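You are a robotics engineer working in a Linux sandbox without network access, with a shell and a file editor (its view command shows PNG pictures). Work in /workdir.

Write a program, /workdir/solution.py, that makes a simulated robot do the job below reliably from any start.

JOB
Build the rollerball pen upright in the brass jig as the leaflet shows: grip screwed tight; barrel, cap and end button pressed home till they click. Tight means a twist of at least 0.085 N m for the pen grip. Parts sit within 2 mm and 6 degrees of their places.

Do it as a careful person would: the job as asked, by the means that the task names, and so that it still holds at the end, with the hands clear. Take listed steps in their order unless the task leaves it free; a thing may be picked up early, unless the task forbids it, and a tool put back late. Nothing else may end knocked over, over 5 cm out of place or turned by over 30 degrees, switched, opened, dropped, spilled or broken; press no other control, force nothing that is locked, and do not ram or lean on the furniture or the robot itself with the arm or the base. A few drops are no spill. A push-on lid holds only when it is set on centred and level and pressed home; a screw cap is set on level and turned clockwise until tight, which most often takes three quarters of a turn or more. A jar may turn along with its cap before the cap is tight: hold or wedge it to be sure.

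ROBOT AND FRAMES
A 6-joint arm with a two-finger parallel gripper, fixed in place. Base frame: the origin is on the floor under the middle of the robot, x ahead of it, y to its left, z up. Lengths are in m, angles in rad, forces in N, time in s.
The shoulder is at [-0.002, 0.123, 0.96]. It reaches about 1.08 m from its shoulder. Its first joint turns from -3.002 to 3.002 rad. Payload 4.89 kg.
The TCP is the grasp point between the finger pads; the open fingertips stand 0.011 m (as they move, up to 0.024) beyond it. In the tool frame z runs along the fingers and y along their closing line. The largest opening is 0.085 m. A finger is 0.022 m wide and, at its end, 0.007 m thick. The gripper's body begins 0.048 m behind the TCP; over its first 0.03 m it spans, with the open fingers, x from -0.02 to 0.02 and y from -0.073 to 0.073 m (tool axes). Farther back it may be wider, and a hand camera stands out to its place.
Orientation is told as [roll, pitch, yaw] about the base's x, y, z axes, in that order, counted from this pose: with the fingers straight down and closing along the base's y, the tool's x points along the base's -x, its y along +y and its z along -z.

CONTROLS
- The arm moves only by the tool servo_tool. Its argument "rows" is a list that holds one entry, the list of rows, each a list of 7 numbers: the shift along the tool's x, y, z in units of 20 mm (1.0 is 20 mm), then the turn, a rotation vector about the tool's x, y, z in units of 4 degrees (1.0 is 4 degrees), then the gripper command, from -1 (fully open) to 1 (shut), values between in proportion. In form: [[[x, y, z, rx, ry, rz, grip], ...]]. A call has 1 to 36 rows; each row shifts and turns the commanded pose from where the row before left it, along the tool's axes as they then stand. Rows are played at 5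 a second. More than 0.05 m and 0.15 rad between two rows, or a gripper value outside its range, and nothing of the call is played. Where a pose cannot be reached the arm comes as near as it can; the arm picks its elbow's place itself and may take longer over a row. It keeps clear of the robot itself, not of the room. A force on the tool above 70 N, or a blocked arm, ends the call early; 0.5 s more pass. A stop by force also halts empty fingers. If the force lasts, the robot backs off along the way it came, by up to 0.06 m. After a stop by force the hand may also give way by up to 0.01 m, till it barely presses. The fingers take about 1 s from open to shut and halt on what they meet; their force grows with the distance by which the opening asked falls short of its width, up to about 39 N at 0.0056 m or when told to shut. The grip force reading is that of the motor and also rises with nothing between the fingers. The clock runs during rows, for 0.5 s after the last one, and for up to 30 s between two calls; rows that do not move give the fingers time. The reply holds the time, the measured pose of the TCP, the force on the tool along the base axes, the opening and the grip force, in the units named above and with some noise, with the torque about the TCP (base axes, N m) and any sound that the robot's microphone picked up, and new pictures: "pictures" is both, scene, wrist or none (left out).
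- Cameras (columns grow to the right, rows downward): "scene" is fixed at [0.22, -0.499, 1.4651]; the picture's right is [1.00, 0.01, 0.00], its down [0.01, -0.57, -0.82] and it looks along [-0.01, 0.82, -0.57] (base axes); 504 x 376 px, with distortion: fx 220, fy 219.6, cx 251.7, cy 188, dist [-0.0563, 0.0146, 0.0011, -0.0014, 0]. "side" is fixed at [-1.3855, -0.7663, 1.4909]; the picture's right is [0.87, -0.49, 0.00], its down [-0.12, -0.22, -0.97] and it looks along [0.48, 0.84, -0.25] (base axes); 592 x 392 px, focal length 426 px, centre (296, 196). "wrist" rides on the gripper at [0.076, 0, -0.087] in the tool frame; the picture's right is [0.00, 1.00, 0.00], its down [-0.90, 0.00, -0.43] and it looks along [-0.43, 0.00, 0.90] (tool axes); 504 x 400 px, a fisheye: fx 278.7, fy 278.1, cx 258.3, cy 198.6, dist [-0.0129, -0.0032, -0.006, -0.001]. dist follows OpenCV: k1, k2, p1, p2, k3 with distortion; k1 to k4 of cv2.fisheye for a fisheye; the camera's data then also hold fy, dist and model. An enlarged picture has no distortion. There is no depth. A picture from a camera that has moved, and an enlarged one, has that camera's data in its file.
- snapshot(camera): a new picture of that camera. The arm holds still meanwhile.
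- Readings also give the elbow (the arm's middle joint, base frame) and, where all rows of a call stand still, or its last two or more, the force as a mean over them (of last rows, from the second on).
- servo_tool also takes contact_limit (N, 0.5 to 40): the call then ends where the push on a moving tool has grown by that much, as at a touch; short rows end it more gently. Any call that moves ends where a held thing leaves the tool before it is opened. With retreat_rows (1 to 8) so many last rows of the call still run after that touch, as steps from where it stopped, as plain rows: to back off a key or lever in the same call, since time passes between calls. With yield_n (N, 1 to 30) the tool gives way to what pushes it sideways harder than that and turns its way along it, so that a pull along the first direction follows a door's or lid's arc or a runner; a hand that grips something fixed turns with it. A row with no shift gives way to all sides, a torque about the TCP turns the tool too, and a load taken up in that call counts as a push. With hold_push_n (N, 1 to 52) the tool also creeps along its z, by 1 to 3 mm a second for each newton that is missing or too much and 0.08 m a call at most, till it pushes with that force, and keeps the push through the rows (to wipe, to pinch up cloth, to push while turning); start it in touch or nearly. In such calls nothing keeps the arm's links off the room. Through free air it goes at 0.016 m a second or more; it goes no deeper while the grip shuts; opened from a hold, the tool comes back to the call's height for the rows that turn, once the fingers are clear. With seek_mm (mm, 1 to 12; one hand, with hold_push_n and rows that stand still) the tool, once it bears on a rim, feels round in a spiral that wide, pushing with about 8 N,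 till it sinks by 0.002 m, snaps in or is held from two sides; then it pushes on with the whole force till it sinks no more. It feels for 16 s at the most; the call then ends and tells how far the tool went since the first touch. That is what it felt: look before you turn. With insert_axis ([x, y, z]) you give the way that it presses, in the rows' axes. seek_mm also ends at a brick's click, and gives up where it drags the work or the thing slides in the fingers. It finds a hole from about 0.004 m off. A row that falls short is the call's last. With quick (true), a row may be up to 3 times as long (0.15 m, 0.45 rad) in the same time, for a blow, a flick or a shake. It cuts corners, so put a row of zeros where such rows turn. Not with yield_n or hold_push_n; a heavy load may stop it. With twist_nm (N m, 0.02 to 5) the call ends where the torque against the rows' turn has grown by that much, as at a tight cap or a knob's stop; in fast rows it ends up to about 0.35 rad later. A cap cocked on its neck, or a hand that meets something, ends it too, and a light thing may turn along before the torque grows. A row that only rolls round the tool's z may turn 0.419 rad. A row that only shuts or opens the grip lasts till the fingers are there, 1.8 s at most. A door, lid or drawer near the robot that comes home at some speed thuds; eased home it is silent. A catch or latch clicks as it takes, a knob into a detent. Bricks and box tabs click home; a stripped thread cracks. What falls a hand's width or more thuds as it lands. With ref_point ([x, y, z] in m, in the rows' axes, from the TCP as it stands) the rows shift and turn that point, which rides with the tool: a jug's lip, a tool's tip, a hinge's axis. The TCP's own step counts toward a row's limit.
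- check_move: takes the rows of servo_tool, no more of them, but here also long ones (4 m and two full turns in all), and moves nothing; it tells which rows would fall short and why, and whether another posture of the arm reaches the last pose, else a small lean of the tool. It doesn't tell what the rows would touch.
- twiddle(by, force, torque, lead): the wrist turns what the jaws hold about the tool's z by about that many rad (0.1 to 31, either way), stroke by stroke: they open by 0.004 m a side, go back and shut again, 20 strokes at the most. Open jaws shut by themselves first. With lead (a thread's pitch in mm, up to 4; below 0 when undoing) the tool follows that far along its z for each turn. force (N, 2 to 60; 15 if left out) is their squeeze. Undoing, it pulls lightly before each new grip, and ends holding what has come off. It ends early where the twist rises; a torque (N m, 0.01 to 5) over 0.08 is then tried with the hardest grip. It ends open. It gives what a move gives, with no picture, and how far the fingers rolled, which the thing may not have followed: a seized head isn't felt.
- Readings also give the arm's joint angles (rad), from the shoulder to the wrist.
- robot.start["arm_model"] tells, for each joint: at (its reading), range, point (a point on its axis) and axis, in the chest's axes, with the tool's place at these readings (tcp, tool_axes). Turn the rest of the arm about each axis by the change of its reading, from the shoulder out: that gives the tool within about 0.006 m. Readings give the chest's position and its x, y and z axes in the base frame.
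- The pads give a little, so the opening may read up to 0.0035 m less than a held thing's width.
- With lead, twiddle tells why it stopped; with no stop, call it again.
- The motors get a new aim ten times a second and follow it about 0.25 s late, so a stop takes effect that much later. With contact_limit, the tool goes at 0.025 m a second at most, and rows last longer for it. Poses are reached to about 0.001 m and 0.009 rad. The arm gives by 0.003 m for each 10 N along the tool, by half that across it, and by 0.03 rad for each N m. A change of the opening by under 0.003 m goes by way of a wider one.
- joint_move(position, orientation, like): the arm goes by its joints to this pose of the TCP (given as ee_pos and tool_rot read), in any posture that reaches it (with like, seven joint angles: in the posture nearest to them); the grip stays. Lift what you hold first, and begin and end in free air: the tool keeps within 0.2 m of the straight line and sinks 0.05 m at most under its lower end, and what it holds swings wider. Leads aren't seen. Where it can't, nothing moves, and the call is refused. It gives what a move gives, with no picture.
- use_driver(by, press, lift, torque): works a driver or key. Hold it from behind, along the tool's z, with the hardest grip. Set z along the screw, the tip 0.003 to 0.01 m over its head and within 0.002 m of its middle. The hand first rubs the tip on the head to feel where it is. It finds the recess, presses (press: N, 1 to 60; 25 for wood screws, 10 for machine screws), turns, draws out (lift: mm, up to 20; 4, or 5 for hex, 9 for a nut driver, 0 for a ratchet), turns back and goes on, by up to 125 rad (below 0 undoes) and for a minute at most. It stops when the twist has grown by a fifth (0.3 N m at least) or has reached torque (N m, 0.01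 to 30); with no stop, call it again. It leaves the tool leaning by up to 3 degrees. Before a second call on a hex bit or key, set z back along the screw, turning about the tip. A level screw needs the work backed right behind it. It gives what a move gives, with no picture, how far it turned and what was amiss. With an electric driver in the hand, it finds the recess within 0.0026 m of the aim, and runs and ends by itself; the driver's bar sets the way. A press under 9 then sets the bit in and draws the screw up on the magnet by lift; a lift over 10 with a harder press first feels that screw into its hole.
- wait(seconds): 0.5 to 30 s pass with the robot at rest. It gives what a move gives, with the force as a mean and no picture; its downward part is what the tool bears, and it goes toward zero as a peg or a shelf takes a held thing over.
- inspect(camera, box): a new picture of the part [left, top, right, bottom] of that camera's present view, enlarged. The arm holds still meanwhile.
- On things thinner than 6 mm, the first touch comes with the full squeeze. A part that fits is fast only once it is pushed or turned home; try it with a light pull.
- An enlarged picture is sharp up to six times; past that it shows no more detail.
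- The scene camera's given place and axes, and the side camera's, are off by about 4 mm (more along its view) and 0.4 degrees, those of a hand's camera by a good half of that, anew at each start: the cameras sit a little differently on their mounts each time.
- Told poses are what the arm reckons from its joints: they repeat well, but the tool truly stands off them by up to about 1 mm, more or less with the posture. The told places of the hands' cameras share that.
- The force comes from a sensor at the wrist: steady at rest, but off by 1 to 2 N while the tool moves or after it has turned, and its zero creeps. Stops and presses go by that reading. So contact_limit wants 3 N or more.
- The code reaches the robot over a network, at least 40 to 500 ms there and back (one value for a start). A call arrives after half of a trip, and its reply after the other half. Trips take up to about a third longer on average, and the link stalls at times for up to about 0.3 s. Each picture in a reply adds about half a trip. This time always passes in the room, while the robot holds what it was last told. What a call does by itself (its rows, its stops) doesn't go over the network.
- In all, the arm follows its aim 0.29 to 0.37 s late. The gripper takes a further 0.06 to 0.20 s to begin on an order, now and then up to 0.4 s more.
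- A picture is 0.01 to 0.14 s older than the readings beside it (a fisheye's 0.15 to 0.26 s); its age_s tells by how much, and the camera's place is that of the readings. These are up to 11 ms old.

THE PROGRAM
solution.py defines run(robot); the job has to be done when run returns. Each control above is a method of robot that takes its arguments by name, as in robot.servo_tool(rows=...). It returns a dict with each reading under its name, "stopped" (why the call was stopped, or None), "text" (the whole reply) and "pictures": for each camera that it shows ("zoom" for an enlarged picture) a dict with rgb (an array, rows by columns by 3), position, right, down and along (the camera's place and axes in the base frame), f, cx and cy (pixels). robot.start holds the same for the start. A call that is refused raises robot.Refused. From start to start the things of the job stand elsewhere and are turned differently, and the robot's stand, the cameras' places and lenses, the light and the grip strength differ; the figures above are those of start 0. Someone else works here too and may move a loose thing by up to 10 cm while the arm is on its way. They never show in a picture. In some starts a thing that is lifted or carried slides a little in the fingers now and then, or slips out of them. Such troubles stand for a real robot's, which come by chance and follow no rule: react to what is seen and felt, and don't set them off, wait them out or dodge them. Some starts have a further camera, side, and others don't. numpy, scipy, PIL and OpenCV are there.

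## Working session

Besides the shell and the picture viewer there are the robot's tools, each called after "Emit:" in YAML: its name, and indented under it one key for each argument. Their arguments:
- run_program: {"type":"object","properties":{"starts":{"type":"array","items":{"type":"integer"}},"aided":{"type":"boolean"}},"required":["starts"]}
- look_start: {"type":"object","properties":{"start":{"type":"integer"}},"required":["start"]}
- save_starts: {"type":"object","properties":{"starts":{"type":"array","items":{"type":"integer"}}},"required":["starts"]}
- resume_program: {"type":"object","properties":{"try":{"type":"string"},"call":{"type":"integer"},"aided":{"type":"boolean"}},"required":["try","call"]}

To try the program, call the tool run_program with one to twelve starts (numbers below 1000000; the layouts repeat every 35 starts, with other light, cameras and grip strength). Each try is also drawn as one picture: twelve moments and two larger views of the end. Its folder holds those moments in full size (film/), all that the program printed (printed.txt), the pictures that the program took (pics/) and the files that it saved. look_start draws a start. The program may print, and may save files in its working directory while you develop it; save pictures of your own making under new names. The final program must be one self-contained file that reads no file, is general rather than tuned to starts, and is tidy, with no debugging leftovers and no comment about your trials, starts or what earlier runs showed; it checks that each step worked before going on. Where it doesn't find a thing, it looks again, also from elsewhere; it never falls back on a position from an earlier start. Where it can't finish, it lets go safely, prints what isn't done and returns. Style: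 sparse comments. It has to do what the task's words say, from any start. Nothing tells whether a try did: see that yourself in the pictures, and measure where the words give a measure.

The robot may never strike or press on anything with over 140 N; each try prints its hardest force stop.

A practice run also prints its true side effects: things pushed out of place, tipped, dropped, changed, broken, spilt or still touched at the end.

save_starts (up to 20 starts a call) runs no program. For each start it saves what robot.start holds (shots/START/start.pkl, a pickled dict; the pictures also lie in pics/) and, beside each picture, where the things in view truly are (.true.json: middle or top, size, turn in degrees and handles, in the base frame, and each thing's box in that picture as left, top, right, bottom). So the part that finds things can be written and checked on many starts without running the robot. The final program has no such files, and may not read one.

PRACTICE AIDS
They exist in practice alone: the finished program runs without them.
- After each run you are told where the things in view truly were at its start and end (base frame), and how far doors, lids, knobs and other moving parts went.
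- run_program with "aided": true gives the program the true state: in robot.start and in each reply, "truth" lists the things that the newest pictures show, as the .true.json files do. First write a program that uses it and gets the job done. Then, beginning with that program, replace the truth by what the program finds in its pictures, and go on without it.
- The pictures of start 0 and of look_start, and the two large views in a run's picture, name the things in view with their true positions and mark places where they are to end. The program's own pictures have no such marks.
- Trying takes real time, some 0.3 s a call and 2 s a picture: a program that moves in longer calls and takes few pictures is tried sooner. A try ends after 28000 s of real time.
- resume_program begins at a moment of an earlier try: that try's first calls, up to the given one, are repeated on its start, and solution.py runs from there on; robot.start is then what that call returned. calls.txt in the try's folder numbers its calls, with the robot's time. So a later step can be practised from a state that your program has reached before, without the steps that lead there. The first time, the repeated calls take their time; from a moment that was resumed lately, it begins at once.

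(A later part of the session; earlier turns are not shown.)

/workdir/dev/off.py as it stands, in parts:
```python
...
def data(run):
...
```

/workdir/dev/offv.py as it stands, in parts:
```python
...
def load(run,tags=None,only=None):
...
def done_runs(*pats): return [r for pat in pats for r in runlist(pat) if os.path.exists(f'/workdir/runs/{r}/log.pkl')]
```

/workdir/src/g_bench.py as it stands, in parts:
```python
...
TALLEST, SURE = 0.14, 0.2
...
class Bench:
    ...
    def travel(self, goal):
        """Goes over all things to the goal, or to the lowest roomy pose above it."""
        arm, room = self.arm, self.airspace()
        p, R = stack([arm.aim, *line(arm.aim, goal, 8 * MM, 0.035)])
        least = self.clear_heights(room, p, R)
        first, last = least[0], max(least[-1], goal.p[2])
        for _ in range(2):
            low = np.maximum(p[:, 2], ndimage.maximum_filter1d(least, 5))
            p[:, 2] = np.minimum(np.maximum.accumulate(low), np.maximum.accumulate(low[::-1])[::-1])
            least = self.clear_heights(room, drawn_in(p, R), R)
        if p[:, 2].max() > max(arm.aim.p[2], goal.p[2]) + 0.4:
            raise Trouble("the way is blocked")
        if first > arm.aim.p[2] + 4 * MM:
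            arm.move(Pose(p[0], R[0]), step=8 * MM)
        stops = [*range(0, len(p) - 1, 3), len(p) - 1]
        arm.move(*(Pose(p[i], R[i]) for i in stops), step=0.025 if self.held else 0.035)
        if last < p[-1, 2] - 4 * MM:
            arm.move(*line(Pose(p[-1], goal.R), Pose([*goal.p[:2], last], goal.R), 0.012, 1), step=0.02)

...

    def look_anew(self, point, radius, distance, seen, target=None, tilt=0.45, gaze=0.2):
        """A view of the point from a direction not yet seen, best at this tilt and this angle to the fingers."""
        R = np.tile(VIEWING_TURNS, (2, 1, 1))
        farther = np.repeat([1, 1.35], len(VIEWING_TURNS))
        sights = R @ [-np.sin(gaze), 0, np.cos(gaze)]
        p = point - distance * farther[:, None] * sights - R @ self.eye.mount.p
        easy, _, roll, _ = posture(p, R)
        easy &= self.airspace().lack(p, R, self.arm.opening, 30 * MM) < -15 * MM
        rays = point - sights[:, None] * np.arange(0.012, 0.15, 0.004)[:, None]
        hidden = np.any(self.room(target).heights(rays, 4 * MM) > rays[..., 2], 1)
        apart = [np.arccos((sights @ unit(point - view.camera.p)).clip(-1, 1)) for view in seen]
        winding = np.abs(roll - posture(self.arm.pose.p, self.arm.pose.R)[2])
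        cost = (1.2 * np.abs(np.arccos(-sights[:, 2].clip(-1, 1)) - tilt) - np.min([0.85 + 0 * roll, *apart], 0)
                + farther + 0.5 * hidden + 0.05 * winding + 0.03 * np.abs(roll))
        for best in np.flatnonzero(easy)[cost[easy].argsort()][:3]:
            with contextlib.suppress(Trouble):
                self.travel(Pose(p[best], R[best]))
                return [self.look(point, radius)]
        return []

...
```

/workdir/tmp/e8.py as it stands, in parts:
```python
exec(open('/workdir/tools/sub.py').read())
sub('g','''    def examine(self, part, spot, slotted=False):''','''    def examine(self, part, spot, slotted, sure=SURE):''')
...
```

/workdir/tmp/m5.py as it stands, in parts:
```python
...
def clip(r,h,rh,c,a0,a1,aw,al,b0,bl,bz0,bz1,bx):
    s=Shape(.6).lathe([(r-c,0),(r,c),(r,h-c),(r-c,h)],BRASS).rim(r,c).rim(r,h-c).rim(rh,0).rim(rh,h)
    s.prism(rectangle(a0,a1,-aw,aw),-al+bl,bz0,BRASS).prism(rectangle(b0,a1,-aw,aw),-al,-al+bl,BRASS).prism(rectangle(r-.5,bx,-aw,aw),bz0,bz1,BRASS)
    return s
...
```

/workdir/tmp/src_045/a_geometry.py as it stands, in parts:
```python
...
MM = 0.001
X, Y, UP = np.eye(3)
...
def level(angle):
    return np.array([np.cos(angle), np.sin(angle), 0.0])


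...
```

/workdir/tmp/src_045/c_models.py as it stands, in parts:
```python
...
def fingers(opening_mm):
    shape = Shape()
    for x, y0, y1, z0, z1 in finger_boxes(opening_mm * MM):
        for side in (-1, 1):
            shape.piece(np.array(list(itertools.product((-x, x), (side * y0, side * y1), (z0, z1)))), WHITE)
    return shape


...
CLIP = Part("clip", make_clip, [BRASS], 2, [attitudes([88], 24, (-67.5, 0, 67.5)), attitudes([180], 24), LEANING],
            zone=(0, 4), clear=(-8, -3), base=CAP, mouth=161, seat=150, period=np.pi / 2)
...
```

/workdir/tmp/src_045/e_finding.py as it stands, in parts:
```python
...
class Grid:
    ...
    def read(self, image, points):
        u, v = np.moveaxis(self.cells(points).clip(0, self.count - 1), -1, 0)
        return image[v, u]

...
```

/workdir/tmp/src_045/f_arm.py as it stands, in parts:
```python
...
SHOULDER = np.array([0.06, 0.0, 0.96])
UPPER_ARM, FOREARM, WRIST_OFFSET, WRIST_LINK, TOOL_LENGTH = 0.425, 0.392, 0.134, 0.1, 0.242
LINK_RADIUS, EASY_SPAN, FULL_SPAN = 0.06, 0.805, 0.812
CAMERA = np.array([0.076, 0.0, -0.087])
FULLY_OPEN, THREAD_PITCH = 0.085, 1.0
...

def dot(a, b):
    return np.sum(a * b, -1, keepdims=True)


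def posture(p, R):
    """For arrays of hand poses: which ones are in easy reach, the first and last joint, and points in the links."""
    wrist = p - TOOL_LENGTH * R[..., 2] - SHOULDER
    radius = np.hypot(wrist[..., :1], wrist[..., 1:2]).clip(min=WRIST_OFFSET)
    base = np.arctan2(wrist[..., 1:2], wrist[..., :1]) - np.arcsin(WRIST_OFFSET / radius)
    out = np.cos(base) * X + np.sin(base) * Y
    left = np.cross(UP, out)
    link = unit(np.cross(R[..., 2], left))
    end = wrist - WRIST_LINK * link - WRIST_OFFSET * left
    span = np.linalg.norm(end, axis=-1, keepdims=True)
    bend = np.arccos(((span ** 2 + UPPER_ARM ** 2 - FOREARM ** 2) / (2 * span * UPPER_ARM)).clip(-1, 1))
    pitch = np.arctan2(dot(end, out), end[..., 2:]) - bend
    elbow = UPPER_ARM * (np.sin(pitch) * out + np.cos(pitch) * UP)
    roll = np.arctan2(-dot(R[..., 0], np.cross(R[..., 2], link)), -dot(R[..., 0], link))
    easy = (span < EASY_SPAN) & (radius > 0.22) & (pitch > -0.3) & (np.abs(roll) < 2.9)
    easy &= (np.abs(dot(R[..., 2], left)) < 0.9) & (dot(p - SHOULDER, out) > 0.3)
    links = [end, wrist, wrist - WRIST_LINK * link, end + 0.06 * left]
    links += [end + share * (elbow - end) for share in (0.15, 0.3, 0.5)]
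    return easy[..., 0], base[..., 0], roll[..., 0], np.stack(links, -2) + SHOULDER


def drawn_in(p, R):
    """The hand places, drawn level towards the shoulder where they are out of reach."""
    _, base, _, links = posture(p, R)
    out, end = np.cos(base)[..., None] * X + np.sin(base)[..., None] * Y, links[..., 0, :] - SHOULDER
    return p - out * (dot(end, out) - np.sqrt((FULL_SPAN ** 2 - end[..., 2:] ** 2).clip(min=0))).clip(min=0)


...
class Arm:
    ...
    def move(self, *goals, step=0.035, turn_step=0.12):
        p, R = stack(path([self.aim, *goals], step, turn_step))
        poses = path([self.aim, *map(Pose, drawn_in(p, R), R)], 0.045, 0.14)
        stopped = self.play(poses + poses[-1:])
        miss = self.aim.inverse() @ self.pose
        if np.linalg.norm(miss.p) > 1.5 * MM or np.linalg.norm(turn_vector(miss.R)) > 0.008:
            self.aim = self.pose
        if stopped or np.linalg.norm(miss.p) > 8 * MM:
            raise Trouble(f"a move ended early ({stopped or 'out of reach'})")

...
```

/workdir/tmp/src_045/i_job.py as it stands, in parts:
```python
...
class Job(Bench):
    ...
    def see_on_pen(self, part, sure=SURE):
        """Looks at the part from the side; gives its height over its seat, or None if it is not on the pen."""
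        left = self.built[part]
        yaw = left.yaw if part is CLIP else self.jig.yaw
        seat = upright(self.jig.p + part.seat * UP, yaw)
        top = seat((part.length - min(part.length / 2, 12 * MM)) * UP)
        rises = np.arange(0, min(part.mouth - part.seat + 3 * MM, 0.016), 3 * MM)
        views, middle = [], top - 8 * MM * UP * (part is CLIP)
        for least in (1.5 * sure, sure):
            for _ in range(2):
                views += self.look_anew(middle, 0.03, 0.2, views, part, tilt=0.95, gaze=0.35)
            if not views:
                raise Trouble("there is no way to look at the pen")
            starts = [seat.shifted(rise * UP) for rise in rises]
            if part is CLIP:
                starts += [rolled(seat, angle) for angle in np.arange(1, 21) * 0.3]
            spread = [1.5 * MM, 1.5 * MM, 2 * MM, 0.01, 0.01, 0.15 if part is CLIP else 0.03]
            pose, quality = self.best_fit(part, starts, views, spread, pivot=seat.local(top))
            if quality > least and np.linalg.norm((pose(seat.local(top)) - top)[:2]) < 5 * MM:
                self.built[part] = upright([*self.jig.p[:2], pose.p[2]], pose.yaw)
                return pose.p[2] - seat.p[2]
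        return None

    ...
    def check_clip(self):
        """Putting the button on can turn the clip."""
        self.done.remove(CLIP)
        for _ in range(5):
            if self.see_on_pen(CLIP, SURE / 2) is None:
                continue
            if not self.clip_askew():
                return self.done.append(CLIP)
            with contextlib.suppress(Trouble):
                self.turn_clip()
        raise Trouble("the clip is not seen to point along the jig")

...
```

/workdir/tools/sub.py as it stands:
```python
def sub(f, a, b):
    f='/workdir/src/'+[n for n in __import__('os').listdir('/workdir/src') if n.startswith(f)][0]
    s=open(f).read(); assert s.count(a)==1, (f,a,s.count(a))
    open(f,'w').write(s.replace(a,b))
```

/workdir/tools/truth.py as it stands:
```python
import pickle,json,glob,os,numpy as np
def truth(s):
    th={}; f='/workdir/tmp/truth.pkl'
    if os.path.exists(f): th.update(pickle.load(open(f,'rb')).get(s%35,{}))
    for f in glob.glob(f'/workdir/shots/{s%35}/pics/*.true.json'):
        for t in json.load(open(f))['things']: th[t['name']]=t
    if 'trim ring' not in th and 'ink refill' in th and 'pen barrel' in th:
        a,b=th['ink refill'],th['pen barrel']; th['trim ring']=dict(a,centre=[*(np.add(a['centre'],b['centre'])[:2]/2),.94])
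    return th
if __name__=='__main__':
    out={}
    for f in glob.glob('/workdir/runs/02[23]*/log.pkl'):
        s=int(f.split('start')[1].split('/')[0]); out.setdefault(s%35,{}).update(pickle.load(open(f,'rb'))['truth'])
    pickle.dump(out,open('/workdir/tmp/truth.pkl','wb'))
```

View /workdir/tmp/m.png

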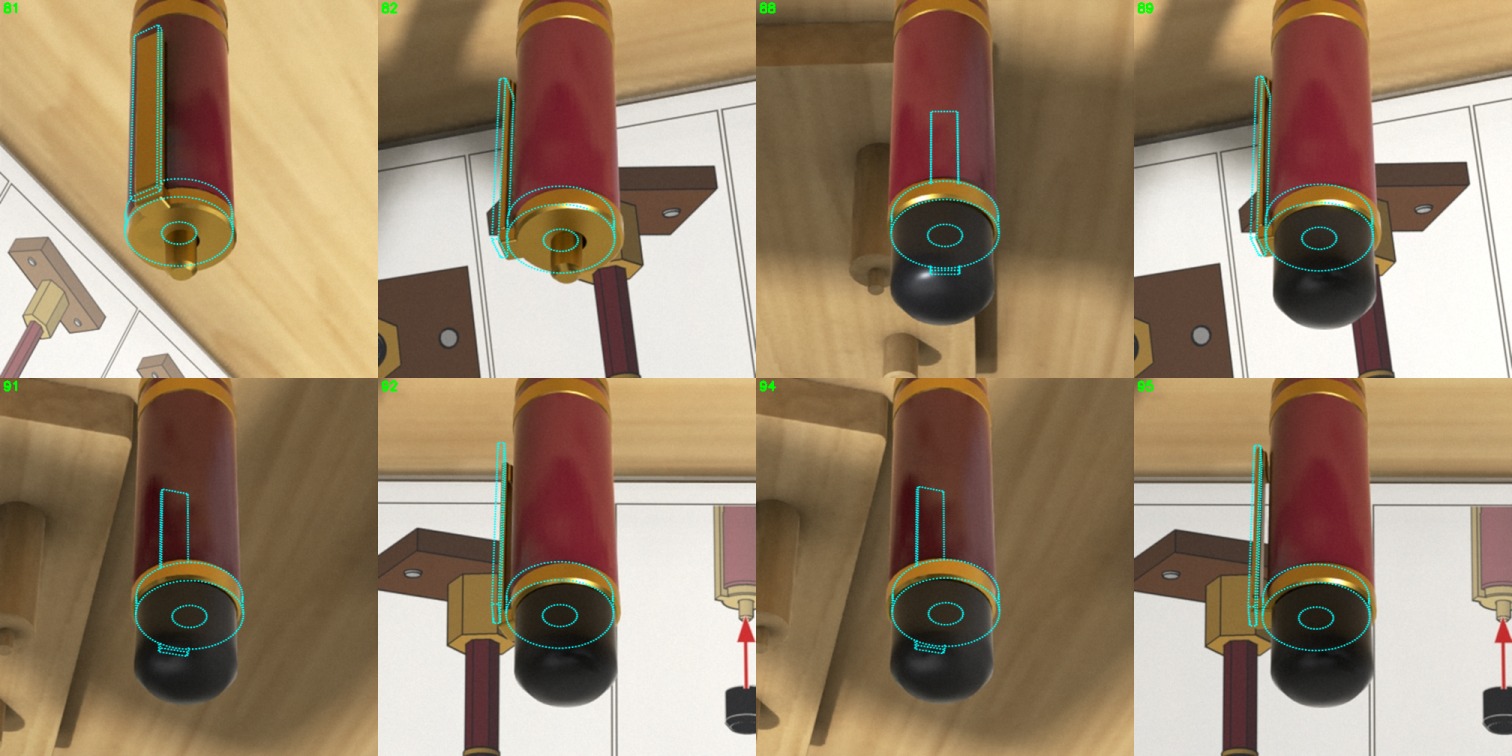

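```bash
cd /workdir; export OMP_NUM_THREADS=1 OPENBLAS_NUM_THREADS=1; python - <<'EOF'
import pickle,glob,numpy as np
f=sorted(glob.glob('/workdir/shots/*/start.pkl'))[0]
m=pickle.load(open(f,'rb'))['arm_model']
print(np.degrees(m['range']).round())
EOF
cat > tmp/e9.py <<'EOF'
exec(open('/workdir/tools/sub.py').read())
sub('f','''LINK_RADIUS, EASY_SPAN, FULL_SPAN = 0.06, 0.805, 0.812
''','''LINK_RADIUS, LEAST_SPAN, FULL_SPAN, LEAST_PITCH = 0.06, 0.195, 0.812, -0.25
''')
sub('f','''def posture(p, R):''','''def reach_at(height):
    """How near and how far ahead of the shoulder the forearm can end at this height over it."""
    leant_back = UPPER_ARM * np.sin(LEAST_PITCH) + leg(FOREARM, height - UPPER_ARM * np.cos(LEAST_PITCH))
    return np.maximum(leant_back, leg(LEAST_SPAN, height)), leg(FULL_SPAN, height)


def posture(p, R):''')
sub('f','''def dot(a, b):
    return np.sum(a * b, -1, keepdims=True)
''','''def dot(a, b):
    return np.sum(a * b, -1, keepdims=True)


def leg(hypotenuse, other):
    return np.sqrt((hypotenuse ** 2 - other ** 2).clip(min=0))
''')
sub('f','''    easy = (span < EASY_SPAN) & (radius > 0.22) & (pitch > -0.3) & (np.abs(roll) < 2.9)
    easy &= (np.abs(dot(R[..., 2], left)) < 0.9) & (dot(p - SHOULDER, out) > 0.3)
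''','''    easy = (span < FULL_SPAN - 7 * MM) & (dot(end, out) > reach_at(end[..., 2:])[0] + 7 * MM) & (np.abs(roll) < 2.9)
    easy &= (radius > 0.22) & (dot(p - SHOULDER, out) > 0.3) & (np.abs(dot(R[..., 2], left)) < 0.9)
''')
sub('f','''def drawn_in(p, R):
    """The hand places, drawn level towards the shoulder where they are out of reach."""
''','''def within_reach(p, R):
    """The hand places, moved level to or from the shoulder where they are too far or too near."""
''')
sub('f','''    return p - out * (dot(end, out) - np.sqrt((FULL_SPAN ** 2 - end[..., 2:] ** 2).clip(min=0))).clip(min=0)
''','''    return p + out * (dot(end, out).clip(*reach_at(end[..., 2:])) - dot(end, out))
''')
sub('f','''map(Pose, drawn_in(p, R), R)''','''map(Pose, within_reach(p, R), R)''')
sub('g','''drawn_in(p, R)''','''within_reach(p, R)''')
# facing views
sub('g','''    def look_anew(self, point, radius, distance, seen, target=None, tilt=0.45, gaze=0.2):
        """A view of the point from a direction not yet seen, best at this tilt and this angle to the fingers."""
''','''    def look_anew(self, point, radius, distance, seen, target=None, tilt=0.45, gaze=0.2, front=(0, 0, 0)):
        """A view of the point from a new direction: best from its front, at this tilt and this angle to the fingers."""
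''')
sub('g','''                + farther + 0.5 * hidden + 0.05 * winding + 0.03 * np.abs(roll))
''','''                + farther + 0.5 * hidden + sights @ front + 0.05 * winding + 0.03 * np.abs(roll))
''')
sub('i','''        views, middle = [], top - 8 * MM * UP * (part is CLIP)
''','''        views, middle, front = [], top - 8 * MM * UP * (part is CLIP), level(yaw) * (part is CLIP)
''')
sub('i','''part, tilt=0.95, gaze=0.35)''','''part, tilt=0.95, gaze=0.35, front=front)''')
sub('i','''        for _ in range(5):
            if self.see_on_pen(CLIP, SURE / 2) is None:
''','''        for sure in np.linspace(SURE, SURE / 2, 5):
            if self.see_on_pen(CLIP, sure) is None:
''')
EOF
python tmp/e9.py; cat > tmp/q8.py <<'EOF'
exec(open('/workdir/dev/off.py').read()); exec(open('/workdir/dev/offv.py').read())
C=collections.Counter(); S=collections.defaultdict(float)
for run in done_runs('037*','040*','046*'):
    for i,e in enumerate(data(run)['log']):
        if not posture(e['p'],e['R'])[0]: C[e['tag']]+=1
        S[e['tag']]=max(S[e['tag']],np.linalg.norm(within_reach(e['p'],e['R'])-e['p']))
print(C,{k:round(v*1e3) for k,v in S.items()})
EOF
python tmp/q8.py; awk '/== clip/{f=1} f' runs/046_start254/say.txt | grep -v "descend 5\|descend 4\|descend 6" | cut -c1-150 | head -42
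```

```text
[[-170.  170.]
 [ -95.  112.]
 [   0.    0.]
 [   2.  164.]
 [ -66.  273.]
 [-170.  170.]
 [-175.  175.]]
Counter({'examine': 96, 'scan': 13, 'approach': 12, 'measure_grasp': 11, 'measure_pen': 9, 'calibrate': 2, 'find_again': 1}) {'find_jig': 0, 'confirm_jig': 0, 'calibrate': 19, 'scan': 22, 'examine': 19, 'calibrate_closely': 0, 'approach': 48, 'measure_grasp': 0, 'measure_pen': 0, 'see_on_pen': 0, 'find_again': 0}
[278 775s v91] == clip
[278 775s v91]  plan direct -0.53 lean 36 -> -51 open 27.7
[281 785s v92]   fit approach q 0.81 moved [-0.6 -0.7  0. ] turn [-0.1 -0.   0.1] 
[286 795s v92]  picked w 16.7 miss [-0.2 -0.3  0.5]
[289 804s v93]   fit fit_grasp q 0.44 moved [ 0.9 -1.6 -0.3] turn [  0.6  -0.2 -49.6] 
[289 804s v93]   fit fit_grasp q 0.62 moved [-0.1 -1.  -4.1] turn [ 3.9 -1.1 -9. ] 
[289 804s v93]   fit fit_grasp q 0.62 moved [-1.   0.  -2.2] turn [ 0.5 -1.1 -4.3] 
[292 813s v94]   fit fit_grasp q 0.44 moved [-0.3 -1.5 -0. ] turn [ 0.5  0.  -0.4] 
[292 813s v94]   fit fit_grasp q 0.54 moved [-0.5 -1.8 -1. ] turn [ 2.6 -1.7 -0.4] 
[292 813s v94]   fit fit_grasp q 0.54 moved [-0.  -0.3 -0.7] turn [ 2.8 -1.3 -1.1] 
[293 813s v95]   pen off [ 0.1 -0.4]
[298 826s v95]    descend 37.6 3.5 free foot [  1.   -2.9 165. ] F [0.2, -0.1, -0.6]
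[300 830s v95]     descend 9.0 3.5 met foot [  0.1  -0.5 163.3] F [0.1, -0.4, 0.6]
[305 839s v95]     descend 10.3 3.5 met foot [ -0.4  -0.3 163.4] F [0.1, -0.5, 1.0]
[310 848s v95]     descend 9.6 3.5 met foot [  0.7   0.6 163.4] F [0.2, 0.2, 1.1]
[315 857s v95]     descend 9.5 3.5 met foot [ -0.    0.2 163.4] F [0.0, -0.2, 0.9]
[320 866s v95]     descend 10.1 3.5 met foot [  0.3  -0.7 163.6] F [-0.2, -0.4, 0.6]
[325 875s v95]     descend 9.9 3.5 met foot [  1.2  -0.5 163.4] F [-0.2, 0.5, 0.5]
[328 880s v95]     descend 10.0 3.5 met foot [  0.7  -0.3 163.3] F [0.2, -0.2, 1.2]
[333 890s v95]     descend 9.3 3.5 met foot [ -0.8  -1.1 163.6] F [0.1, 0.4, 0.7]
[338 898s v95]     descend 9.7 3.5 met foot [  0.2  -0.9 163.6] F [0.0, 0.2, 1.3]
[343 908s v95]     descend 9.7 3.5 met foot [ -0.6   0.3 163.6] F [0.6, 0.0, 1.0]
[348 916s v95]     descend 10.2 3.5 met foot [  0.8  -0.8 163.5] F [0.2, 0.1, 0.8]
[352 924s v95]     descend 9.8 3.5 met foot [  0.6  -1.2 163.4] F [-0.1, -0.1, 0.3]
[353 925s v95]  feel_in False
[357 931s v96]   fit fit_grasp q 0.56 moved [-0.4 -0.4  0.3] turn [ 0.  -0.1  2.2] 
[357 931s v96]   fit fit_grasp q 0.53 moved [-0.4 -0.5  0.5] turn [ 0.9 -2.  -1. ] 
[357 931s v96]   fit fit_grasp q 0.55 moved [0.  0.  0.2] turn [ 3.3 -1.1  0. ] 
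[358 931s v97]   pen off [-0.6  2. ]
[362 943s v97]    descend 37.5 3.5 free foot [ -0.5  -0.9 165.2] F [-0.3, -0.6, 0.3]
[366 951s v97]     descend 9.7 3.5 met foot [  0.    2.  161.2] F [0.7, -1.0, 1.4]
[369 957s v97]     descend 7.4 3.5 met foot [ -0.9   1.8 160.5] F [0.8, -0.9, 0.2]
[374 967s v97]     descend 7.4 3.5 met foot [ -0.9   2.2 160.7] F [0.9, -0.5, 0.6]
[379 976s v97]     descend 7.0 3.5 met foot [ -1.1   1.1 160.6] F [0.2, -0.2, 0.0]
[383 983s v97]     descend 7.0 3.5 met foot [ -1.    1.6 160.7] F [0.3, -0.2, 0.2]
[386 989s v97]     descend 7.3 3.5 met foot [ -1.4   1.4 160.6] F [0.4, -0.5, 0.3]
[389 994s v97]     descend 7.1 3.5 met foot [ -1.4   2.3 160.4] F [0.4, -0.7, 0.5]
[392 1000s v97]     descend 7.8 3.5 met foot [ -0.7   2.8 161.3] F [0.6, -0.3, 0.5]
[396 1007s v97]     descend 8.0 3.5 met foot [ -1.4   1.7 160.5] F [0.6, 0.4, -0.4]
[400 1014s v97]     descend 7.5 3.5 met foot [ -1.4   2.3 160.3] F [0.5, -0.5, 1.1]
[406 1024s v97]  feel_in False
[410 1031s v98]   fit fit_grasp q 0.53 moved [ 0.3 -0.1  0.1] turn [ 0.5 -0.1  0.5] 
```

```bash
cd /workdir && ls && wc -l src/*.py && awk 'length>120' src/*.py | head && cat tools/build.sh
```

```text
__pycache__
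dev
pics
runs
shots
solution.py
src
start0
tmp
tools
    88 src/a_geometry.py
   152 src/b_shapes.py
   147 src/c_models.py
   266 src/d_vision.py
   209 src/e_finding.py
   204 src/f_arm.py
   283 src/g_bench.py
   206 src/h_grasps.py
   415 src/i_job.py
  1970 total
cd /workdir; cat src/*.py dev/log.py "$@" > solution.py; python3 -m py_compile solution.py && echo built
```

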